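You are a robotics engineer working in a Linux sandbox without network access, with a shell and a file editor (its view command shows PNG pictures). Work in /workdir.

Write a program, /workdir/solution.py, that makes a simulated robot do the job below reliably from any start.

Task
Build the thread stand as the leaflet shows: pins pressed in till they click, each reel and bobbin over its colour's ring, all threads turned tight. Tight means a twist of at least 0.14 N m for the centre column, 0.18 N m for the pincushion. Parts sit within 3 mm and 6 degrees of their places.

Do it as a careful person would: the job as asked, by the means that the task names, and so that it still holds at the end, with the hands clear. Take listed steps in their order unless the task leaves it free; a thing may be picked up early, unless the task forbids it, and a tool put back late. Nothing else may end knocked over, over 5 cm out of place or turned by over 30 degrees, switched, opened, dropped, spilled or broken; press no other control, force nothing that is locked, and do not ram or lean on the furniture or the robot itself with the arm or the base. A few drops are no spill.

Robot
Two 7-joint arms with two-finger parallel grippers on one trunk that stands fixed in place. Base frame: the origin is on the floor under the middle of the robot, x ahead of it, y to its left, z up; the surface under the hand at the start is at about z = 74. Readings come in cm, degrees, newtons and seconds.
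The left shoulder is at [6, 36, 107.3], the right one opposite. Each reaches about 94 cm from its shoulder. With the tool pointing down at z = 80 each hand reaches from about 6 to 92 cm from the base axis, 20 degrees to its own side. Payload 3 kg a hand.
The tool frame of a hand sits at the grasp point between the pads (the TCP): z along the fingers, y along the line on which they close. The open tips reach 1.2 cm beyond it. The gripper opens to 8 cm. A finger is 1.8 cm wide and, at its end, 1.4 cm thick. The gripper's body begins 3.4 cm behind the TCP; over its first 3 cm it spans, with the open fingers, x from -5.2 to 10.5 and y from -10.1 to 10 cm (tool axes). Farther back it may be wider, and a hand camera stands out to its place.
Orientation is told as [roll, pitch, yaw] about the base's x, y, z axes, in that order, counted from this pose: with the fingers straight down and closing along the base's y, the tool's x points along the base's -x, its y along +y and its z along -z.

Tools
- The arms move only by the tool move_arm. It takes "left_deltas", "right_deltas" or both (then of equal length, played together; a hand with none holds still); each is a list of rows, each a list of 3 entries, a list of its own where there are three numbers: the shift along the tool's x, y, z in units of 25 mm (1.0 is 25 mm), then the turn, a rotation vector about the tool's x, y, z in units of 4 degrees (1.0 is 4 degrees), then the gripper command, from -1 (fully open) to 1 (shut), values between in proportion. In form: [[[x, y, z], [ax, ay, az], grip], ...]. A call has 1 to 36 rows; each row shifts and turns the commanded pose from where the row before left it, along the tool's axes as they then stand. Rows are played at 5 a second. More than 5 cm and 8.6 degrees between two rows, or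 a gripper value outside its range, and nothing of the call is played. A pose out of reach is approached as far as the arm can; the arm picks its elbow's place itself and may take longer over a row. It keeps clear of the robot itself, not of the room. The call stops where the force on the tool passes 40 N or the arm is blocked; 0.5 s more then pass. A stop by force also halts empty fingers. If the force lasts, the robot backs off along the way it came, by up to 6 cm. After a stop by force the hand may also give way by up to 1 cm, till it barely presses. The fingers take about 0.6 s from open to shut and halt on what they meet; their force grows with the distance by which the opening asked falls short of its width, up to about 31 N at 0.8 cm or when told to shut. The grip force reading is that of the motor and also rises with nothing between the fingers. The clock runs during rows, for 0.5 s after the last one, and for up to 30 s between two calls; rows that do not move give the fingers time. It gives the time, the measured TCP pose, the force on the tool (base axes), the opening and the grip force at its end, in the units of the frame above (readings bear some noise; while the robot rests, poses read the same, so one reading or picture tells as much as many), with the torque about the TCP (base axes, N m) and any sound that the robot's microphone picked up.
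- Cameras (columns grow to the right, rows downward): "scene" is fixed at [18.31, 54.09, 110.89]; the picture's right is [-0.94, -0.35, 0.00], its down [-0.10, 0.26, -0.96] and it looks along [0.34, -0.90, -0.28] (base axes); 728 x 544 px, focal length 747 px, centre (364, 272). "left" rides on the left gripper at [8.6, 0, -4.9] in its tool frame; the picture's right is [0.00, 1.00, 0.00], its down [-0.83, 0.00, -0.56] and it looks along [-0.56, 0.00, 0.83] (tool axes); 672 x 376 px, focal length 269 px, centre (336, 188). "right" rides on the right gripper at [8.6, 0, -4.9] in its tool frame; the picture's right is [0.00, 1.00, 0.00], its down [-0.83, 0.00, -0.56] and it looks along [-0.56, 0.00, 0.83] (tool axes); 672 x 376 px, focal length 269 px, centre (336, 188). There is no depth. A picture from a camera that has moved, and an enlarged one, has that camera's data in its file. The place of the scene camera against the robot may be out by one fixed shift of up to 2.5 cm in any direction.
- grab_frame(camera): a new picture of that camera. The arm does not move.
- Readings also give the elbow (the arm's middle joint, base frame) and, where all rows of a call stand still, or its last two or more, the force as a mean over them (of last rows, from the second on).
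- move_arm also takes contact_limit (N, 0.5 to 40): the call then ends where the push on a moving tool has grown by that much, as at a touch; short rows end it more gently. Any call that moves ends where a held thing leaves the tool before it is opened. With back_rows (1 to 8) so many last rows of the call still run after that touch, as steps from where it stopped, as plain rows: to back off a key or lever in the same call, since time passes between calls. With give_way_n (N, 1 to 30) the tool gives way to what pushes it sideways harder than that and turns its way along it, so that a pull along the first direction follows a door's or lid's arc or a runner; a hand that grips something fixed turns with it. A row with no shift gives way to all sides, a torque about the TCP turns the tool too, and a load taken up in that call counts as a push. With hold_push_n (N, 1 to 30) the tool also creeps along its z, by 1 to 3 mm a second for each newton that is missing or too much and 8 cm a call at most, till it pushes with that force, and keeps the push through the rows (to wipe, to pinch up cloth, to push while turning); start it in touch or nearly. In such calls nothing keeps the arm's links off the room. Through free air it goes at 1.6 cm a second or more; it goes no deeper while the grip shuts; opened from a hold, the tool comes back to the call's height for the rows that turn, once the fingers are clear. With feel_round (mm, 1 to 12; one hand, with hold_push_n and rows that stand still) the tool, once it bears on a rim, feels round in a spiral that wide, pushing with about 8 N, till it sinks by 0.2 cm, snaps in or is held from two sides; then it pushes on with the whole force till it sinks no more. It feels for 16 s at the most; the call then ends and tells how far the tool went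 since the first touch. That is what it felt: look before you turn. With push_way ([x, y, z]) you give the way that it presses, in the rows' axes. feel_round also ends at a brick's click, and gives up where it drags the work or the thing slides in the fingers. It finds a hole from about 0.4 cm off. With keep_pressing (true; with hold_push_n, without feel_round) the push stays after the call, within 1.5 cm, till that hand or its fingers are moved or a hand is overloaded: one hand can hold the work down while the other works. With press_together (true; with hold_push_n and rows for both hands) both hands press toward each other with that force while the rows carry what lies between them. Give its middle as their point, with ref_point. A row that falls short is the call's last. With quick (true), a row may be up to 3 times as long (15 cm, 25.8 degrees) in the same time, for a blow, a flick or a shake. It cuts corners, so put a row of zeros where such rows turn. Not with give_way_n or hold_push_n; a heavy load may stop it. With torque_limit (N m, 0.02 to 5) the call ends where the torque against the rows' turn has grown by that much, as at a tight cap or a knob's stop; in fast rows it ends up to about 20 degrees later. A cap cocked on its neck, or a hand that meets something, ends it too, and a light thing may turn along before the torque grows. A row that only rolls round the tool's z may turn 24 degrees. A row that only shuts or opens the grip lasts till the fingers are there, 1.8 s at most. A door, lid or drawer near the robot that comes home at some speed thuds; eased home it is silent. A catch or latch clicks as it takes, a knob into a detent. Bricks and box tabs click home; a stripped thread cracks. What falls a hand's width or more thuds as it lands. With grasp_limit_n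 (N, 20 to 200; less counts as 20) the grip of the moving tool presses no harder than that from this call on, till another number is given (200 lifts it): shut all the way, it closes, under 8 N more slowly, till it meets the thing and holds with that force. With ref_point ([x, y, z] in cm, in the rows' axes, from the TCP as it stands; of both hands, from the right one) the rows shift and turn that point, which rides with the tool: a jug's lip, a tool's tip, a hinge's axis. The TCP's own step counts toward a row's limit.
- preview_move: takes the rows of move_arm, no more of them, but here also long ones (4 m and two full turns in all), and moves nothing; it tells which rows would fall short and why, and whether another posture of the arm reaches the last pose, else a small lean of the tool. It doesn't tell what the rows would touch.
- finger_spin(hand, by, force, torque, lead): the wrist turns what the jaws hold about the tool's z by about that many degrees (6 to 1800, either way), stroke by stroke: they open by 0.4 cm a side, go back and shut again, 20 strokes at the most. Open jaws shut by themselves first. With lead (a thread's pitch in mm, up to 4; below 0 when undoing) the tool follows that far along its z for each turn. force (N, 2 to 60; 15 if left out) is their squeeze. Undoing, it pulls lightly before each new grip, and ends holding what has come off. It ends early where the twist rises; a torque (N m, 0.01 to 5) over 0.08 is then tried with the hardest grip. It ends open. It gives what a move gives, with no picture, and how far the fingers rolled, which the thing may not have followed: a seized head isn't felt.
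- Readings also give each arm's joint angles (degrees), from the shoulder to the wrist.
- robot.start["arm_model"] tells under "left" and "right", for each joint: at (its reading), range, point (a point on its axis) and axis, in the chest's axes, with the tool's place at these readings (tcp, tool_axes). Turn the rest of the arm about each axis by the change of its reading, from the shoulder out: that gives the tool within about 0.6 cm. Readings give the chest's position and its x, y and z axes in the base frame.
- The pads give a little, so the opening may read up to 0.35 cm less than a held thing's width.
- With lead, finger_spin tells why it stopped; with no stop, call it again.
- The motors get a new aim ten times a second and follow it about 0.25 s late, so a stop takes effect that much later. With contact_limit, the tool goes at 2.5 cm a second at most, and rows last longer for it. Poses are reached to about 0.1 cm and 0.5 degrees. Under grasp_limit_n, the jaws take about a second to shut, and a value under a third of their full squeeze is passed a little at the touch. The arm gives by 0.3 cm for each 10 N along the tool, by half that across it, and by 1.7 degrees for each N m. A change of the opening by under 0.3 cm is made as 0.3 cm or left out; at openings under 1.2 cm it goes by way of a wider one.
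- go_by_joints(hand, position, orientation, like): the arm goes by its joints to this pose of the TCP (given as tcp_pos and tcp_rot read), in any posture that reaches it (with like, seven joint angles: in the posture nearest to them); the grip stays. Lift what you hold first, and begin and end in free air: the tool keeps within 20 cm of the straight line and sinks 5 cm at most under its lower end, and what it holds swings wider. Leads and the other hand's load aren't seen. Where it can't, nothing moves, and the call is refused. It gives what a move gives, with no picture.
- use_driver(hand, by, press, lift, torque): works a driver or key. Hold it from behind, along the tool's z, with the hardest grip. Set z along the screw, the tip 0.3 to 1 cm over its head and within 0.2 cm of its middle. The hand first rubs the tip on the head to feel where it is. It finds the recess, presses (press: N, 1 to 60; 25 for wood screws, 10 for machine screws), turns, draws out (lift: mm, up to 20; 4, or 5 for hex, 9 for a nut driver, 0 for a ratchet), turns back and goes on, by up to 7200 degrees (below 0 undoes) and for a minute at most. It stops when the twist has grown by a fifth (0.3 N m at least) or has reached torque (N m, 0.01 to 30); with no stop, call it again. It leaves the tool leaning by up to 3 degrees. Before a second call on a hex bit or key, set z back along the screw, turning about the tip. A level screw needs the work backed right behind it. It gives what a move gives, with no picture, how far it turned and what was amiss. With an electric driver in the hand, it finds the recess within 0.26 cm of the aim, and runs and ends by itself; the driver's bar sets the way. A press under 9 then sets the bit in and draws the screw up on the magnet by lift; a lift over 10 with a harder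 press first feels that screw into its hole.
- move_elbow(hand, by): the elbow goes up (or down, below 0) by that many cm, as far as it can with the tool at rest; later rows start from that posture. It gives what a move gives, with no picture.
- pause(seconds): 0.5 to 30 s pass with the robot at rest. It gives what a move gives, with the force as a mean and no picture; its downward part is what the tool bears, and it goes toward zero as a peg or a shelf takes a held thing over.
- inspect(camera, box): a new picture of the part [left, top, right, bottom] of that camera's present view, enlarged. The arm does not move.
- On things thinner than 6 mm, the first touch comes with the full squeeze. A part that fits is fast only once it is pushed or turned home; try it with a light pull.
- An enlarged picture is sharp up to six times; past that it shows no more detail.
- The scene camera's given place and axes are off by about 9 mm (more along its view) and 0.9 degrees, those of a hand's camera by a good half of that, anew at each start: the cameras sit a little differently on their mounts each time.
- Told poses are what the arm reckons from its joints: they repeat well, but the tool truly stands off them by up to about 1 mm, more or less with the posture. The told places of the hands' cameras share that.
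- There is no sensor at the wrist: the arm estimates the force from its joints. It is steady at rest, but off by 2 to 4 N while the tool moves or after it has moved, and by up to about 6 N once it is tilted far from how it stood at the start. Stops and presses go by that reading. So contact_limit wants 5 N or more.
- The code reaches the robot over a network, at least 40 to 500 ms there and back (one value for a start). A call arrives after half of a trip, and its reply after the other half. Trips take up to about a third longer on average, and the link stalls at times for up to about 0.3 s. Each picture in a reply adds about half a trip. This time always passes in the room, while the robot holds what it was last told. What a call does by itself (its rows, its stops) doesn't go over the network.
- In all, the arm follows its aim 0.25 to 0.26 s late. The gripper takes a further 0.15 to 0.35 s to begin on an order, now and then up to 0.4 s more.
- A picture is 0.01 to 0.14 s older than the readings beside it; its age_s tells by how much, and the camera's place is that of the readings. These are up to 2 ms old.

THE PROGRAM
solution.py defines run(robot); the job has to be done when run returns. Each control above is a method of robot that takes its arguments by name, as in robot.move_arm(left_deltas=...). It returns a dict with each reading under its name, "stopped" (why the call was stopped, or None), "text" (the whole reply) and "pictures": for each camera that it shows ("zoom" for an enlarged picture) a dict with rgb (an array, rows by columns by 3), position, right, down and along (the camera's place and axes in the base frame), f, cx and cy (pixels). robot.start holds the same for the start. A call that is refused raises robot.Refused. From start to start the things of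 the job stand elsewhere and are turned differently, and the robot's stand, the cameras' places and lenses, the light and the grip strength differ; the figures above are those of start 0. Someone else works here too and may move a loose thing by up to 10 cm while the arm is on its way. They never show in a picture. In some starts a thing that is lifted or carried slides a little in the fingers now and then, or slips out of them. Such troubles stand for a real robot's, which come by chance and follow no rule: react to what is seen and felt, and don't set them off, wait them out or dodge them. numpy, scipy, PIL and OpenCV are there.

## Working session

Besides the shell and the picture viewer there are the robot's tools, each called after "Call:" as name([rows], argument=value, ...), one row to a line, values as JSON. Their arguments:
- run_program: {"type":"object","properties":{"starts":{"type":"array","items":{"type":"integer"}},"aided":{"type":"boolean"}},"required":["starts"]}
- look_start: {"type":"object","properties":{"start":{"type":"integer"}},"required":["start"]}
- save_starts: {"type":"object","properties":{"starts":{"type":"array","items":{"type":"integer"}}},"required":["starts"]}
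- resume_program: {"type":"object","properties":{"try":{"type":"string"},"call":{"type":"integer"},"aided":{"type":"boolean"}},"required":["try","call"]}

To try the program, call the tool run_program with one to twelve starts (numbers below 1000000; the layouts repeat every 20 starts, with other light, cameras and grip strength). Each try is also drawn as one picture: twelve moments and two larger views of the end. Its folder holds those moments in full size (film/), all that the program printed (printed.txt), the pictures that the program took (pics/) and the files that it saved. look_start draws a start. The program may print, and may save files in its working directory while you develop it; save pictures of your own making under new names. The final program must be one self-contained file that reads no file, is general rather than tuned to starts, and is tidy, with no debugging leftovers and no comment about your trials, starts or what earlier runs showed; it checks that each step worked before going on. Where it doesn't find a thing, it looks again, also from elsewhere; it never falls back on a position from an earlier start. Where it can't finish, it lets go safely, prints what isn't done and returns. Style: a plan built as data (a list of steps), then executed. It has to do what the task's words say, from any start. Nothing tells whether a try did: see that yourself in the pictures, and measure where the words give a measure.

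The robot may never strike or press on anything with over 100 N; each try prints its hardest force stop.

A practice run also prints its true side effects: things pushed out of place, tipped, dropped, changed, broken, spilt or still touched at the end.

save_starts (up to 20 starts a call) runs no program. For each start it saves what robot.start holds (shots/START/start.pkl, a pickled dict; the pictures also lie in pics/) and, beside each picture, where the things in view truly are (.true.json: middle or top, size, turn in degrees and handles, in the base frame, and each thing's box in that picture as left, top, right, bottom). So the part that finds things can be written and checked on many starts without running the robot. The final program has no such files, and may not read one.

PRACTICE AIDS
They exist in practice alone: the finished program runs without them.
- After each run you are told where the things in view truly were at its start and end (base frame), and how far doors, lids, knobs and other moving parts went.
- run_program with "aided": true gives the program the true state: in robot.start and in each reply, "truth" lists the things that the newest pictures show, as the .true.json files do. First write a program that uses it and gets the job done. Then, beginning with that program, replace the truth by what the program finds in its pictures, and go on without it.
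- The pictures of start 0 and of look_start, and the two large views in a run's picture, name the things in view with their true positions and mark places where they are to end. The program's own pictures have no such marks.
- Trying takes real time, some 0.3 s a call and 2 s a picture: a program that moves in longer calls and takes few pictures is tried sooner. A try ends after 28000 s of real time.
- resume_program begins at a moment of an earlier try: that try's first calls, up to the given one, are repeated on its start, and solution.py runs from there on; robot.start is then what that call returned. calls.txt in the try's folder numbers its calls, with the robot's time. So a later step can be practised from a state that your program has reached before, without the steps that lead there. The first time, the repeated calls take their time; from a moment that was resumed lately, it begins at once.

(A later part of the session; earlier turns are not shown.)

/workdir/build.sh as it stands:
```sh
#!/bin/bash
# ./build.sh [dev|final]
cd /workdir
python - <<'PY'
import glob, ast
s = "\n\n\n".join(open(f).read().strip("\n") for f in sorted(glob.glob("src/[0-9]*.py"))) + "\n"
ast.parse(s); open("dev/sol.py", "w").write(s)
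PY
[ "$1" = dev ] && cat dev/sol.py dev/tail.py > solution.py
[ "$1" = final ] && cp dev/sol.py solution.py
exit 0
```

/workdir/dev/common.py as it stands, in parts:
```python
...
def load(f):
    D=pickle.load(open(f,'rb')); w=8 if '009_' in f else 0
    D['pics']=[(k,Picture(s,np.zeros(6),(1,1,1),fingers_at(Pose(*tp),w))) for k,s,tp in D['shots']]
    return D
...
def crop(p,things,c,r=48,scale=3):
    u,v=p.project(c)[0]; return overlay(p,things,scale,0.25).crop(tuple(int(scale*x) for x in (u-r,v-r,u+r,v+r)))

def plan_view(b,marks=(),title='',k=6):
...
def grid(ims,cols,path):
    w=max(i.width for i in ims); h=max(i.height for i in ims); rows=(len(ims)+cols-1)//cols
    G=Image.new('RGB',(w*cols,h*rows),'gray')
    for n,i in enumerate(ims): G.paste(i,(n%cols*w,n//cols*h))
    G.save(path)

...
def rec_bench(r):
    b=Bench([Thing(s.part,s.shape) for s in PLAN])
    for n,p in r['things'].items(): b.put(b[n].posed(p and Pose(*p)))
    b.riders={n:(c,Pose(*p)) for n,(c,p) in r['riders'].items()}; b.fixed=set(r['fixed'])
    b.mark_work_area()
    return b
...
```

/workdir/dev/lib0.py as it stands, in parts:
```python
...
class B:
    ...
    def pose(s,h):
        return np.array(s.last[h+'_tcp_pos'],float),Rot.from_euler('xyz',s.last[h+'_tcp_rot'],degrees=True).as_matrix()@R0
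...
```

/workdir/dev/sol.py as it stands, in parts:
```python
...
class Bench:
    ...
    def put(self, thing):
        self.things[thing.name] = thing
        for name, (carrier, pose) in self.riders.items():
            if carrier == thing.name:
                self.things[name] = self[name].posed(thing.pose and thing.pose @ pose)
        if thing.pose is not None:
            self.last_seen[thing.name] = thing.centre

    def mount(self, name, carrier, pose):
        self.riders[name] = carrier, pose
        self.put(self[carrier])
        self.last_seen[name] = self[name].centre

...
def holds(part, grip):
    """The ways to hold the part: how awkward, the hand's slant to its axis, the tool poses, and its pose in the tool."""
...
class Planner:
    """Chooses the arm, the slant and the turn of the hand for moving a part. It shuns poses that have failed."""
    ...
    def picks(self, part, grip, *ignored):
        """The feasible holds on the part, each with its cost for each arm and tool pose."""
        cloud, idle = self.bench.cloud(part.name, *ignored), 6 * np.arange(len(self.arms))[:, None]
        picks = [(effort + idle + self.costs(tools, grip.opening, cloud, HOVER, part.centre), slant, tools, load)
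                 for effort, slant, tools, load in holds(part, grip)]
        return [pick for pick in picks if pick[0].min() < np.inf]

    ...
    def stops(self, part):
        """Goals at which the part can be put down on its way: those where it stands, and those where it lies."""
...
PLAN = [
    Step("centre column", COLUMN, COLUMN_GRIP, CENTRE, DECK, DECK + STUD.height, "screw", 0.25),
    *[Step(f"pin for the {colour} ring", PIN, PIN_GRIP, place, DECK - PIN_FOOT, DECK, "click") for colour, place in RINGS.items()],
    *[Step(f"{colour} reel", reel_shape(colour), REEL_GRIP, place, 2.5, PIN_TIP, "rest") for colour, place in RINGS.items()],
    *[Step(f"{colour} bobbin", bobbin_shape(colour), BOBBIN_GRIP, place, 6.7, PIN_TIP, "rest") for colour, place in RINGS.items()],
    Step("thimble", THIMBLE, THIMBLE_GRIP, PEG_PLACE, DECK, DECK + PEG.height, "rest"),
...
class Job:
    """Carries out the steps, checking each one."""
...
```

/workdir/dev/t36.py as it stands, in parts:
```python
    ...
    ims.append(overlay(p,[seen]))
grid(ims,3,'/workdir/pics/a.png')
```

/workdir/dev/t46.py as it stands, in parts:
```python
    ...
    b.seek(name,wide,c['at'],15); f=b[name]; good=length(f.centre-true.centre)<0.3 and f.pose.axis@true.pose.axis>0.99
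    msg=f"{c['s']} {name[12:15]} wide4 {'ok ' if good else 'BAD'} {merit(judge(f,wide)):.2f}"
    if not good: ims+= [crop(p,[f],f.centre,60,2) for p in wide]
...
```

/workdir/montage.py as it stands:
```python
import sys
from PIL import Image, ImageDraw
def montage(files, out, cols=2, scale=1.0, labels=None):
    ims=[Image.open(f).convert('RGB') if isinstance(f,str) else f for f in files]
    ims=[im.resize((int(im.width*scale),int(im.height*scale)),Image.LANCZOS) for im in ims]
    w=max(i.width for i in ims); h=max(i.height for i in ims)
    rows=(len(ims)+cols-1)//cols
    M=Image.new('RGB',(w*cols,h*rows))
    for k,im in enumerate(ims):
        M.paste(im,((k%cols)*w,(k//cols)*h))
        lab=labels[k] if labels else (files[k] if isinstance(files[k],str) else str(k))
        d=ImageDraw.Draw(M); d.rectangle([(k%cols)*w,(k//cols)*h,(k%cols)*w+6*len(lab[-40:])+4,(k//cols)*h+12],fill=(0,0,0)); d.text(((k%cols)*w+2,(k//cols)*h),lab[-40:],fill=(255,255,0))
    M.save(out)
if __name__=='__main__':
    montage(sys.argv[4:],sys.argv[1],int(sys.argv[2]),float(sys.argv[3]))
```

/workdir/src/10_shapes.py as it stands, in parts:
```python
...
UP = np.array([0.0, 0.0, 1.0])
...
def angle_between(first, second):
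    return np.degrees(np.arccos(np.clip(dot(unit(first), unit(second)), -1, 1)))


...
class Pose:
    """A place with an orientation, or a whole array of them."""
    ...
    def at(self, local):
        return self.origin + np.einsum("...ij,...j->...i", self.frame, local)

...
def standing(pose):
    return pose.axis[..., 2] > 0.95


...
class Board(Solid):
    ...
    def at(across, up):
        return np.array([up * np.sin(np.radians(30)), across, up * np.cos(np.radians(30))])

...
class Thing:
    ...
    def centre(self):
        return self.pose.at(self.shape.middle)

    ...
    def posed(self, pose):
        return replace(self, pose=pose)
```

```bash
cd /workdir && cat src/20_vision.py; cat dev/common.py; cat dev/t43.py | head -40; nproc; free -m
```

```text
# ---------------------------------------------------------------- pictures

# Colour: middle and half width of its hues, and the range of its saturation.
PAINT = {"red": (4, 11, 0.42, 1), "yellow": (48, 9, 0.52, 1), "green": (118, 42, 0.24, 1),
         "blue": (230, 25, 0.22, 1), "pink": (334, 18, 0.33, 1), "brass": (38, 7, 0.70, 1),
         "wood": (34, 8, 0.36, 0.70), "walnut": (19, 8, 0.40, 0.85), "grey": (0, 180, 0, 0.27)}
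TABLE_TINT = np.array([1.13, 1.0, 0.76])

# How well a pose matches the pictures, in its edges and in its colours, and how much of it they show.
# Edges count in full only where ENOUGH of them are shown.
Match = namedtuple("Match", "edges colour shown")
ENOUGH = 0.7


class Picture:
    """One picture with its camera, corrected by the mount's error (a shift and a turn in camera axes)."""

    def __init__(self, shot, mount, balance, fingers):
        self.raw, self.fingers = np.asarray(shot["rgb"], np.uint8), fingers
        self.size = np.array(self.raw.shape[1::-1])
        axes = np.column_stack([shot["right"], shot["down"], shot["along"]])
        self.told = Pose(shot["position"], Rotation.from_matrix(axes).as_matrix())
        self.focal, self.centre = shot["f"], np.array([shot["cx"], shot["cy"]]) - 0.5
        self.remount(mount)
        self.rebalance(balance)
        self.cover([])

    def remount(self, mount):
        camera = self.told @ Pose(mount[:3], spin(mount[3:]))
        self.eye, self.axes = camera.origin, camera.frame

    def rebalance(self, balance):
        self.rgb, self.cache = cv2.GaussianBlur(self.raw * np.float32(balance), (0, 0), 0.7), {}

    def project(self, points):
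        local = (points - self.eye) @ self.axes
        return self.centre + self.focal * local[..., :2] / np.maximum(local[..., 2:], 0.5), local[..., 2]

    def cover(self, things):
        """Notes, at half size, how far off the surfaces are that hide whatever lies behind them."""
        self.layers, self.nearest = {None: np.full(self.size[::-1] // 2 + 1, np.inf, np.float32)}, {}
        for thing in [*things, self.fingers]:
            pixels, depths = self.project(thing.skin)
            widths = thing.shape.spacing * self.focal / np.maximum(depths, 2)
            near = (depths > 2) & (np.abs(pixels - self.size / 2) < self.size / 2 + widths[:, None] / 2).all(1)
            if near.any():
                layer = self.layers[None].copy()
                columns, rows = (np.clip(pixels[near], 0, self.size) / 2).astype(int).T
                np.minimum.at(layer, (rows, columns), depths[near] + thing.shape.spacing)
                width = int(np.percentile(widths[near], 90) / 4) * 2 + 3
                self.layers[thing.name] = cv2.erode(layer, np.ones((width, width), np.uint8))

    def cells(self, pixels, depths, name):
        """The flat indices of these pixels, and whether a point of the named thing can be seen there."""
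        if name not in self.nearest:
            nearest = np.min([layer for key, layer in self.layers.items() if key != name], 0)
            self.nearest = {name: nearest.repeat(2, 0).repeat(2, 1)[:self.size[1], :self.size[0]].ravel()}
        across, down = pixels[..., 0], pixels[..., 1]
        inside = (across > 2) & (down > 2) & (across < self.size[0] - 3) & (down < self.size[1] - 3) & (depths > 1)
        index = ((down + 0.5).astype(np.int32) * int(self.size[0]) + (across + 0.5).astype(np.int32)) * inside
        return index, inside & (depths < self.nearest[name][index])

    def shows(self, points, name):
        return self.cells(*self.project(points), name)[1]

    def likeness(self, colour):
        """How much each pixel looks like the colour, from 0 to 1."""
        if colour not in self.cache:
            hue, saturation, value = cv2.split(cv2.cvtColor(self.rgb / 255, cv2.COLOR_RGB2HSV))
            middle, width, low, high = PAINT[colour]
            self.cache[colour] = np.float16(ramp(np.abs(wrapped(hue - middle)), width + 6, width) * ramp(value, 0.03, 0.08)
                                            * ramp(saturation, low - 0.12, low) * ramp(saturation, high + 0.12, high)).ravel()
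        return self.cache[colour]

    def grain(self, blur):
        """The direction of the edge at each pixel as a doubled angle; its length tells how clear the edge is."""
        level = round(2 * np.log2(max(blur, 0.7)))
        if level not in self.cache:
            sigma = 2 ** (level / 2)
            red, green, blue = cv2.split(np.log(cv2.GaussianBlur(self.rgb, (0, 0), 0.5 * sigma) + 20))
            channels = cv2.merge([(red + green + blue) / 3, 2 * (red - green), 1.5 * (green - blue)])
            across, down = (cv2.Scharr(channels, -1, *order, scale=1 / 32) for order in ((1, 0), (0, 1)))
            xx, yy, xy = (cv2.GaussianBlur(dot(a, b), (0, 0), 0.8 * sigma)
                          for a, b in ((across, across), (down, down), (across, down)))
            energy = xx + yy + 4 * np.median(xx + yy) + (0.012 / sigma) ** 2
            self.cache[level] = np.float16([(yy - xx) / energy, -2 * xy / energy]).reshape(2, -1)
        return self.cache[level]

    def nearest_edges(self, pixels, normals, reach):
        """For each pixel, the offset along its normal to the strongest edge within reach, and how clear that is."""
        offsets = np.arange(-np.ceil(reach) - 1.5, np.ceil(reach) + 1.6, 0.5)
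        places = pixels[:, None] + normals[:, None] * offsets[:, None]
        tangents = (normals[:, ::-1] * [1, -1])[:, None]
        profile = np.mean([[map_coordinates(channel, (places + side * tangents).T[::-1], order=1, mode="nearest")
                            for channel in cv2.split(self.rgb)] for side in (-1, 0, 1)], 0).T
        strength, offsets = length(profile[:, 4:] - profile[:, :-4]), offsets[3:-3]
        left, peak, right = strength[:, :-2], strength[:, 1:-1], strength[:, 2:]
        worth = peak * ((peak >= left) & (peak > right)) / (1 + (offsets / reach) ** 2)
        best = np.arange(len(pixels)), worth.argmax(1)
        shift = 0.25 * (left[best] - right[best]) / np.minimum(left[best] - 2 * peak[best] + right[best], -1e-6)
        return offsets[best[1]] + np.clip(shift, -0.5, 0.5), ramp(worth[best], 2, 12)


def rate(thing, poses, pictures, coarseness, most=400):
    """The Match of the thing at each pose, using at most so many of its edge points."""
    shape, sums = thing.shape, np.zeros((4, len(poses)))
    centres = poses.at(shape.middle)
    for picture in pictures:
        pixels, depths = picture.project(centres)
        margin = picture.focal * shape.size / np.maximum(depths[:, None], 1)
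        near = np.flatnonzero((depths > 3) & ((pixels > -margin) & (pixels < picture.size + margin)).all(1))
        if len(near):
            cosine, sine = np.float32(picture.grain(0.35 * coarseness * picture.focal / np.median(depths[near])))
        for first in range(0, len(near), 200000 // most):
            chunk = near[first:first + 200000 // most]
            for members, frames, marks in shape.grouped_marks(poses[chunk], picture.eye):
                rows, some = chunk[members], slice(None, None, len(marks.points) // most + 1)
                into = np.float32(frames.swapaxes(1, 2) @ picture.axes)
                start = np.float32((poses.origin[rows] - picture.eye) @ picture.axes)[:, None]
                local = np.float32(np.vstack([marks.spots, marks.points[some]])) @ into + start
                flat = local[..., :2] / np.maximum(local[..., 2:], 0.5)
                index, seen = picture.cells(np.float32(picture.centre) + picture.focal * flat, local[..., 2], thing.name)
                count = len(marks.spots)
                for spot, colour in enumerate(marks.colours):
                    sums[0, rows] += picture.likeness(colour)[index[:, spot]] * seen[:, spot] / count
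                    sums[1, rows] += seen[:, spot] / count
                index, seen, tangents = index[:, count:], seen[:, count:], np.float32(marks.tangents[some]) @ into
                dx, dy = np.moveaxis(tangents[..., :2] - flat[:, count:] * tangents[..., 2:], -1, 0)
                agree = ((dx * dx - dy * dy) * cosine[index] + 2 * dx * dy * sine[index]) / (dx * dx + dy * dy + 1e-6)
                weights = marks.weights[some] / marks.weights[some].sum()
                sums[2, rows] += (agree * seen) @ weights
                sums[3, rows] += seen @ weights
    if shape is PIN:
        sums[:2, standing(poses)] = 0  # Upright steel mirrors the table, so its colour tells nothing.
    return Match(sums[2] / np.maximum(sums[3], min(ENOUGH * len(pictures) ** 0.7, 2)), (sums[0] + 0.05) / (sums[1] + 0.05), sums[3])


def judge(thing, pictures):
    return Match(*(value[0] for value in rate(thing, thing.pose[None], pictures, 0.1)))


def merit(match):
    return match.edges * (0.3 + 0.7 * match.colour)


def edge_misses(thing, picture, reach):
    """Pairs the thing's edges with those in the picture; gives a function that measures the misses at any pose."""
    scale = picture.focal / max(length(thing.centre - picture.eye), 4)
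    marks = thing.shape.marks(thing.pose, picture.eye, np.clip(4 / scale, 0.08, 0.3))
    seen = picture.shows(thing.pose.at(marks.points), thing.name)
    points = marks.points[seen]
    pixels = picture.project(thing.pose.at(points))[0]
    tangents = picture.project(thing.pose.at(points + 0.01 * marks.tangents[seen]))[0] - pixels
    normals, reach = unit(tangents[:, ::-1] * [1, -1]), max(1.5, reach * scale)
    offsets, clear = picture.nearest_edges(pixels, normals, reach)
    goals, weights = pixels + normals * offsets[:, None], np.sqrt(clear * marks.weights[seen])

    def misses(pose):
        miss = dot(picture.project(pose.at(points))[0] - goals, normals) / max(0.5, 0.3 * reach)
        return weights * np.sign(miss) * np.sqrt(np.log1p(miss * miss))

    return misses


def ways(shifts, turns=(0, 0, 0), frame=np.eye(3)):
    """The motions, along and about the frame's axes, that a fit may make; each is as large as is to be expected."""
    rows = np.diag(np.concatenate([shifts, turns]).astype(float))
    return (rows.reshape(6, 2, 3) @ frame.T).reshape(6, 6)[rows.any(1)]


def nudge(thing, motion):
    """The pose that shifts the thing, and turns it about its centre, by this motion."""
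    return Pose(thing.centre + motion[:3], spin(motion[3:])) @ Pose(-thing.centre)


def fit(thing, pictures, freedom, reaches=(0.25, 0.12, 0.06), riders=()):
    """The thing, moved in the ways of its freedom till its edges and its riders' lie on those in the pictures."""
    amounts = np.zeros(len(freedom))
    for reach in reaches:
        motion = nudge(thing, amounts @ freedom)
        pairs = [(member.pose, edge_misses(member.posed(motion @ member.pose), picture, reach))
                 for member in (thing, *riders) for picture in pictures]

        def all_misses(trial):
            moved = nudge(thing, trial @ freedom)
            return np.concatenate([trial] + [misses(moved @ pose) for pose, misses in pairs])

        amounts = least_squares(all_misses, amounts, max_nfev=12).x
    return thing.posed(nudge(thing, amounts @ freedom) @ thing.pose)


def climb(thing, poses, pictures, coarseness, freedom):
    """The poses after a few steps each, in the ways of the freedom, towards a better match."""
    def stepped(motions):
        return poses.turned(spin(motions[..., 3:]), poses.at(thing.shape.middle)).shifted(motions[..., :3])

    for size in (0.7, 0.5, 0.3):
        steps = freedom * size * coarseness / freedom[:, :3].max()
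        merits = np.array([merit(rate(thing, stepped(step), pictures, (0.4 + size) * coarseness, 100))
                           for step in (0 * steps[0], *steps, *-steps)])
        ahead, behind = np.split(merits[1:] - merits[0], 2)
        amounts = (ahead - behind) / np.maximum(-2 * (ahead + behind), np.abs(ahead - behind) + 0.01)
        poses = stepped(amounts.T @ steps)
    return poses


def search(thing, batches, pictures, coarseness, freedom, finalists=4):
    """The thing at the best pose of all the batches, refined, with its merit; the poses lie about that coarseness apart."""
    def best_of(poses, keep, blur, most):
        if len(poses) <= keep:
            return poses
        return poses[np.argsort(-merit(rate(thing, poses, pictures, blur * coarseness, most)))[:keep]]

    poses = joined(best_of(batch, 1500, 1.5, 12) for batch in batches)
    poses = best_of(best_of(poses, 3000, 1.3, 30), 200, 1, 100)
    if not len(poses):
        return thing, 0.0
    if len(freedom) > 4:
        poses, coarseness = climb(thing, poses, pictures, coarseness, freedom), 0.6 * coarseness
    merits, centres = merit(rate(thing, poses, pictures, coarseness)), poses.at(thing.shape.middle)
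    results = [(thing, 0.0)]
    while len(results) <= finalists and merits.max() > max(0.1, 0.5 * max(score for _, score in results)):
        best = merits.argmax()
        rough = thing.posed(poses[best])
        showing = [picture for picture in pictures if picture.shows(rough.skin, thing.name).any()]
        found = fit(rough, showing, freedom, (coarseness, 0.5 * coarseness, 0.2 * coarseness, 0.05))
        results.append((found, merit(judge(found, pictures))))
        alike = np.einsum("nij,ij->n", poses.frame, poses.frame[best]) > 2.6
        merits[alike & (length(centres - centres[best]) < max(2.5 * coarseness, 0.7))] = 0
    return max(results, key=lambda result: result[1])


def resting(shape, places, frames, floor):
    """Poses with each frame, and the shape's middle over each place, that rest on a floor of this height."""
    frames = np.reshape(frames, (-1, 3, 3))
    offsets = -(frames @ shape.middle)
    offsets[:, 2] = floor - (shape.skin @ frames[:, 2].T).min(0)
    origins = np.column_stack([places, np.zeros(len(places))])[:, None] + offsets
    return Pose(origins.reshape(-1, 3), np.tile(frames, (len(places), 1, 1)))


def around(centre, reach, spacing):
    places = lattice(*[spread(-reach, reach, spacing)] * 2)
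    return centre[:2] + places[length(places) <= reach]


def calibrate(base, pictures):
    """The mount error of the camera that took these pictures of the base, and the base where it truly is."""
    rings = [(*place, DECK) for place in RINGS.values()]
    freedom = ways((2, 2, 0.02), (0, 0, 20))
    sightings = []
    for picture in pictures:
        poses = [resting(BASE, around(base.centre, 3.5, 0.4), base.pose.frame @ turn("z", [-4, 0, 4]), TABLE + rise)
                 for rise in (-1.4, -0.7, 0, 0.7, 1.4)]
        seen, score = search(base, poses, [picture], 0.5, ways((0.5, 0.5, 0.5), (0, 0, 5)), finalists=2)
        if score > 0.3:
            sightings.append((picture, picture.project(seen.pose.at(rings))[0]))
    if len(sightings) < 3:
        raise Trouble("too few pictures show the base's rings")

    def apply(trial):
        for picture in pictures:
            picture.remount(0.5 * trial[:6])
        return nudge(base, trial[6:] @ freedom) @ base.pose

    def ring_misses(trial):
        centres = apply(trial).at(rings)
        return np.concatenate([trial] + [(picture.project(centres)[0] - pixels).ravel() for picture, pixels in sightings])

    values = least_squares(ring_misses, np.zeros(10), loss="soft_l1").x
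    for reach in (0.25, 0.12, 0.06):
        moved = base.posed(apply(values))
        pairs = [edge_misses(moved, picture, reach) for picture, _ in sightings]

        def all_misses(trial):
            pose = apply(trial)
            return np.concatenate([trial] + [0.5 * misses(pose) for misses in pairs])

        values = least_squares(all_misses, values, max_nfev=20).x
    return 0.5 * values[:6], base.posed(apply(values))


def colour_balance(base, pictures):
    """The gains for red, green and blue that take the camera's cast out of the table round the base."""
    points = np.vstack([circle(radius, TABLE, 60) for radius in (13, 15, 17)]) + base.centre * LEVEL
    samples = []
    for picture in pictures:
        index, seen = picture.cells(*picture.project(points), "table")
        samples.append(picture.raw.reshape(-1, 3)[index[seen]] + 1.0)
    samples = np.vstack(samples)
    return np.clip(TABLE_TINT / np.median(samples / samples[:, 1:2], 0), 0.85, 1.18)


import sys,time,pickle,glob,os; sys.path.insert(0,'/workdir/dev'); sys.path.insert(0,'/workdir')
from sol import *
from PIL import Image, ImageDraw
from montage import montage
def overlay(pic,things,scale=1,spacing=0.12,color=(0,255,0),mask=False):
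    rgb=np.float32(pic.raw)
    if mask:
        near=np.min(list(pic.layers.values()),0).repeat(2,0).repeat(2,1)[:pic.size[1],:pic.size[0]]; rgb[np.isfinite(near)]*=0.6
    im=Image.fromarray(np.clip(rgb,0,255).astype(np.uint8)).resize(tuple(int(v*scale) for v in pic.size),Image.LANCZOS); d=ImageDraw.Draw(im)
    for t in things:
        if t is None or t.pose is None or not hasattr(t.shape,'marks'): continue
        m=t.shape.marks(t.pose,pic.eye,spacing); W=t.pose.at(m.points)
        px,dep=pic.project(W); ok=pic.shows(W,t.name)
        for (u,v),w,o in zip((px+0.5)*scale,m.weights,ok):
            if o: d.point([u,v],fill=color if w>0.9 else (255,0,255))
    return im
SH={'centre column':COLUMN,'reel pin':PIN,'thimble':THIMBLE,'button dish':DISH,'pincushion':CUSHION}
for h in RINGS: SH[h+' reel']=reel_shape(h); SH[h+' bobbin']=bobbin_shape(h)
def truth_thing(t):
    n=t['name']; c=np.array(t['centre'],float); sh=SH.get(n)
    if sh is None: return None
    fr=turn('z',t['yaw'])@turn('y',t['tilt'])
    o=c-fr@sh.middle
    if t['tilt']==0 and abs(o[2]-74)<0.15: o[2]=74
    return Thing(n,sh,Pose(o,fr))
def load(f):
    D=pickle.load(open(f,'rb')); w=8 if '009_' in f else 0
    D['pics']=[(k,Picture(s,np.zeros(6),(1,1,1),fingers_at(Pose(*tp),w))) for k,s,tp in D['shots']]
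    return D
def loadcal(f):
    D=load(f); mount,bal=pickle.load(open(f.replace('data.pkl','cal.pkl'),'rb'))
    for k,p in D['pics']: p.remount(mount); p.rebalance(bal)
    D['W']={n:Pose(o,fr) for n,o,fr in pickle.load(open(f.replace('data.pkl','world.pkl'),'rb'))}
    D['P']=lambda *ks:[p for k,p in D['pics'] if k in ks]
    return D
def crop(p,things,c,r=48,scale=3):
    u,v=p.project(c)[0]; return overlay(p,things,scale,0.25).crop(tuple(int(scale*x) for x in (u-r,v-r,u+r,v+r)))

def plan_view(b,marks=(),title='',k=6):
    im=Image.new('RGB',(90*k,70*k),'white'); d=ImageDraw.Draw(im)
    xy=lambda p:((25-p[1])*k,(97-p[0])*k)
    for t in b.known():
        for p in t.skin:
            g=int(np.clip((p[2]-74)*20,0,255)); d.point(xy(p),fill=(g,100,255-g))
    for p in marks:
        u,v=xy(p); d.ellipse([u-3,v-3,u+3,v+3],outline='red')
    d.text((3,3),title,fill='black'); return im
def grid(ims,cols,path):
    w=max(i.width for i in ims); h=max(i.height for i in ims); rows=(len(ims)+cols-1)//cols
    G=Image.new('RGB',(w*cols,h*rows),'gray')
    for n,i in enumerate(ims): G.paste(i,(n%cols*w,n//cols*h))
    G.save(path)

def recs(run):
    import json
    run=glob.glob(f'/workdir/runs/{run}*')[0]; out={}
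    for r in pickle.load(open(run+'/recs.pkl','rb')):
        r['dir']=run; out[r['n']]=r
    files={}
    for j in glob.glob(run+'/pics/*.json'):
        if 'true' in j: continue
        d=json.load(open(j)); files[(tuple(d['position']),round(d['f'],1),d.get('age_s'))]=j[:-5]+'.png'
    for r in out.values():
        s=r['shot']; r['file']=files.get((tuple(s['position']),round(s['f'],1),s.get('age_s')))
    return out
def rec_pic(r,mount=None,balance=None):
    shot=dict(r['shot'],rgb=np.array(Image.open(r['file']).convert('RGB')))
    if 'lens' in r: shot['position']=r['lens']
    return Picture(shot,r['mount'] if mount is None else mount,r['balance'] if balance is None else balance,fingers_at(Pose(*r['tool']),r['width']))
def rec_bench(r):
    b=Bench([Thing(s.part,s.shape) for s in PLAN])
    for n,p in r['things'].items(): b.put(b[n].posed(p and Pose(*p)))
    b.riders={n:(c,Pose(*p)) for n,(c,p) in r['riders'].items()}; b.fixed=set(r['fixed'])
    b.mark_work_area()
    return b
def rec_load(r,b): return r['load'] and b[r['load'][0]].posed(Pose(*r['load'][1]))
from common import *
from t40 import settled
import sol
np.set_printoptions(precision=2,suppress=True,linewidth=220)
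def part_shape(which):
    sh=Turned(None,[(r,z,0) for r,z in PIN.corners]); old=sh.marks_from
    def mf(eye,sp):
        m=old(eye,sp); k=(length(m.points[:,:2])>0.5)==which
        return m._replace(points=m.points[k],tangents=m.tangents[k],weights=m.weights[k])
    sh.marks_from=mf; return sh
COL,SHAFT=part_shape(True),part_shape(False)
def colour(f,pics):
    out=[]
    for p in pics:
        pts=f.pose.at(np.outer(np.arange(2,7,0.5),UP))+0.2*unit(p.eye-f.centre); idx,seen=p.cells(*p.project(pts),f.name)
        out.append(p.rgb.reshape(-1,3)[idx[seen]])
    out=np.vstack(out); hsv=cv2.cvtColor(out[None]/255,cv2.COLOR_RGB2HSV)[0] if len(out) else np.zeros((1,3))
    return np.median(hsv,0)
def case(c,n=4):
    b=rec_bench(c['wide'][0])
    for k,p in c['others'].items(): b.put(b[k].posed(Pose(*p)))
    true=b[c['name']]; b.forget(c['name']); pics=[rec_pic(r) for r in c['wide'][:n]]; b.cover(pics)
    return b,true,pics
if __name__=='__main__':
  for c in pickle.load(open('pins.pkl','rb')):
    b,true,pics=case(c); th=b[c['name']]
    P=joined(settled(PIN,b.cloud(),c['at'],14,0.3,np.arange(0,360,8),np.arange(45.5,140,5)))
    for most,keep in ((12,30000),(30,2000)):
        P=P[np.argsort(-merit(rate(th,P,pics,0.45,most)))[:keep]]
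    m=merit(rate(th,P,pics,0.3)); C=P.at(PIN.middle)
    show=lambda f:'%.2f sh%.1f col %.2f shaft %.2f hsv %s'%(judge(f,pics).edges,judge(f,pics).shown,judge(replace(f,shape=COL),pics).edges,judge(replace(f,shape=SHAFT),pics).edges,colour(f,pics))
    ghosts=[]; hit=None
    for k in range(6):
        i=m.argmax(); f=fit(th.posed(P[i]),pics,ways((0.5,0.5,0.3),(4,4,5)),(0.3,0.15,0.06,0.05))
        if length(f.centre-true.centre)<0.3 and f.pose.axis@true.pose.axis>0.99: hit=k if hit is None else hit
        elif length(np.cross(f.centre-true.centre,true.pose.axis))>0.6: ghosts.append(f)
        m[(length(C-C[i])<0.9)&(P.axis@P[i].axis>0.95)]=0
    g=max(ghosts,key=lambda f:judge(f,pics).edges) if ghosts else None
    print(c['s'],c['name'][12:15],'hit',hit,'TRUE',show(true),'GHOST',g and show(g))
2
               total        used        free      shared  buff/cache   available
Mem:            3984         312        3562          13         331        3672
Swap:              0           0           0
```

```bash
cd /workdir && ./build.sh && cd dev && cat > t48.py <<'E'
from common import *
from t47 import R, tilt
np.set_printoptions(precision=1,suppress=True,linewidth=220)
def setup(c):
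    b=rec_bench(c['wide'][0]); name=c['name']; step=[s for s in PLAN if s.part==name][0]
    for e in PLAN[:PLAN.index(step)]: b.mount(e.part,'base',Pose((*e.place,e.height)))
    b.put(b[name].posed(Pose(*c['others'][name])))
    return b,name,step
if __name__=='__main__':
  ims=[]
  for c in pickle.load(open('pins.pkl','rb')):
    b,name,step=setup(c)
    if standing(b[name].pose): continue
    job=Job(R); job.bench=b; pl=Planner(b,job.arms,job.grips); t0=time.time()
    H=list(holds(b[name],step.grip)); t1=time.time(); P=pl.picks(b[name],step.grip); t2=time.time()
    ups,beds=pl.stops(b[name])
    print(c['s'],name[12:15],b[name].centre,round(angle_between(b[name].pose.axis,UP)),'holds',len(H),'picks',len(P),'%.1fs %.1fs'%(t1-t0,t2-t1),'ups',len(ups),'beds',len(beds),sorted({(p[1]) for p in P}),'%.1f'%min([p[0].min() for p in P],default=99),flush=True)
    im=plan_view(b,b[name].pose.at(np.outer(np.arange(0,8,1),UP)),f"{c['s']} {name[12:15]}",k=8)
    u,v=(25-b[name].centre[1])*8,(97-b[name].centre[0])*8
    im=im.crop((int(u-140),int(v-140),int(u+140),int(v+140))); ImageDraw.Draw(im).text((3,3),f"{c['s']} {name[12:15]} picks {len(P)}",fill='black'); ims.append(im)
  grid(ims,6,'/workdir/pics/a.png')
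E
python t48.py
```

```text
41 gre [ 77.  -23.   75.8] 116 holds 56 picks 0 0.1s 1.0s ups 5 beds 26 [] 99.0
42 blu [ 60.8 -14.1  74.6] 95 holds 66 picks 38 0.1s 1.5s ups 5 beds 25 [-90, -78, -65, -55, 78, 90, 105] 1.3
42 yel [ 47.3 -15.1  76.8] 95 holds 78 picks 2 0.1s 1.2s ups 5 beds 26 [135] 3.1
42 red [42.2 -9.1 74.6] 97 holds 66 picks 0 0.1s 1.4s ups 5 beds 26 [] 99.0
43 gre [ 62.2 -22.6  76.5] 90 holds 84 picks 0 0.1s 1.5s ups 5 beds 21 [] 99.0
43 blu [ 61.  -28.7  76.8] 95 holds 78 picks 2 0.1s 1.2s ups 5 beds 22 [-65] 4.0
43 yel [ 69.8 -19.9  74.5] 95 holds 66 picks 2 0.1s 1.4s ups 5 beds 19 [120] 2.8
44 gre [ 57.2 -23.4  76.9] 95 holds 78 picks 2 0.1s 1.5s ups 5 beds 20 [135] 3.8
44 blu [ 66.  -22.   76.8] 95 holds 78 picks 0 0.1s 1.5s ups 5 beds 23 [] 99.0
45 gre [63.9 -8.1 74.5] 94 holds 0 picks 0 0.1s 0.1s ups 5 beds 16 [] 99.0
45 blu [ 55.8 -14.2  75.8] 65 holds 82 picks 0 0.2s 1.9s ups 5 beds 20 [] 99.0
46 gre [ 53.6 -15.9  75.8] 116 holds 56 picks 25 0.1s 1.4s ups 5 beds 22 [-120, -90, -78, -65, 90, 105, 120] 2.7
46 blu [ 65.  -27.1  76.9] 95 holds 78 picks 4 0.2s 1.5s ups 5 beds 24 [-55, -45] 3.2
46 yel [64.9 -6.  76.2] 96 holds 78 picks 56 0.1s 1.8s ups 4 beds 25 [-120, -105, -90, -78, -65, -55, 78, 90, 105, 120, 135] 3.3
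46 red [55.2 -8.3 74.7] 95 holds 72 picks 32 0.2s 1.8s ups 5 beds 22 [-105, -90, -78, -65, -55, 78, 90, 105] 2.5
47 gre [69.3 -7.8 74.6] 95 holds 66 picks 0 0.2s 1.8s ups 5 beds 17 [] 99.0
47 blu [ 63.7 -14.1  76.9] 95 holds 78 picks 6 0.2s 1.7s ups 5 beds 16 [-120, -105, 135] 3.8
47 yel [70.6 -5.  74.7] 95 holds 66 picks 0 0.1s 1.7s ups 5 beds 17 [] 99.0
```

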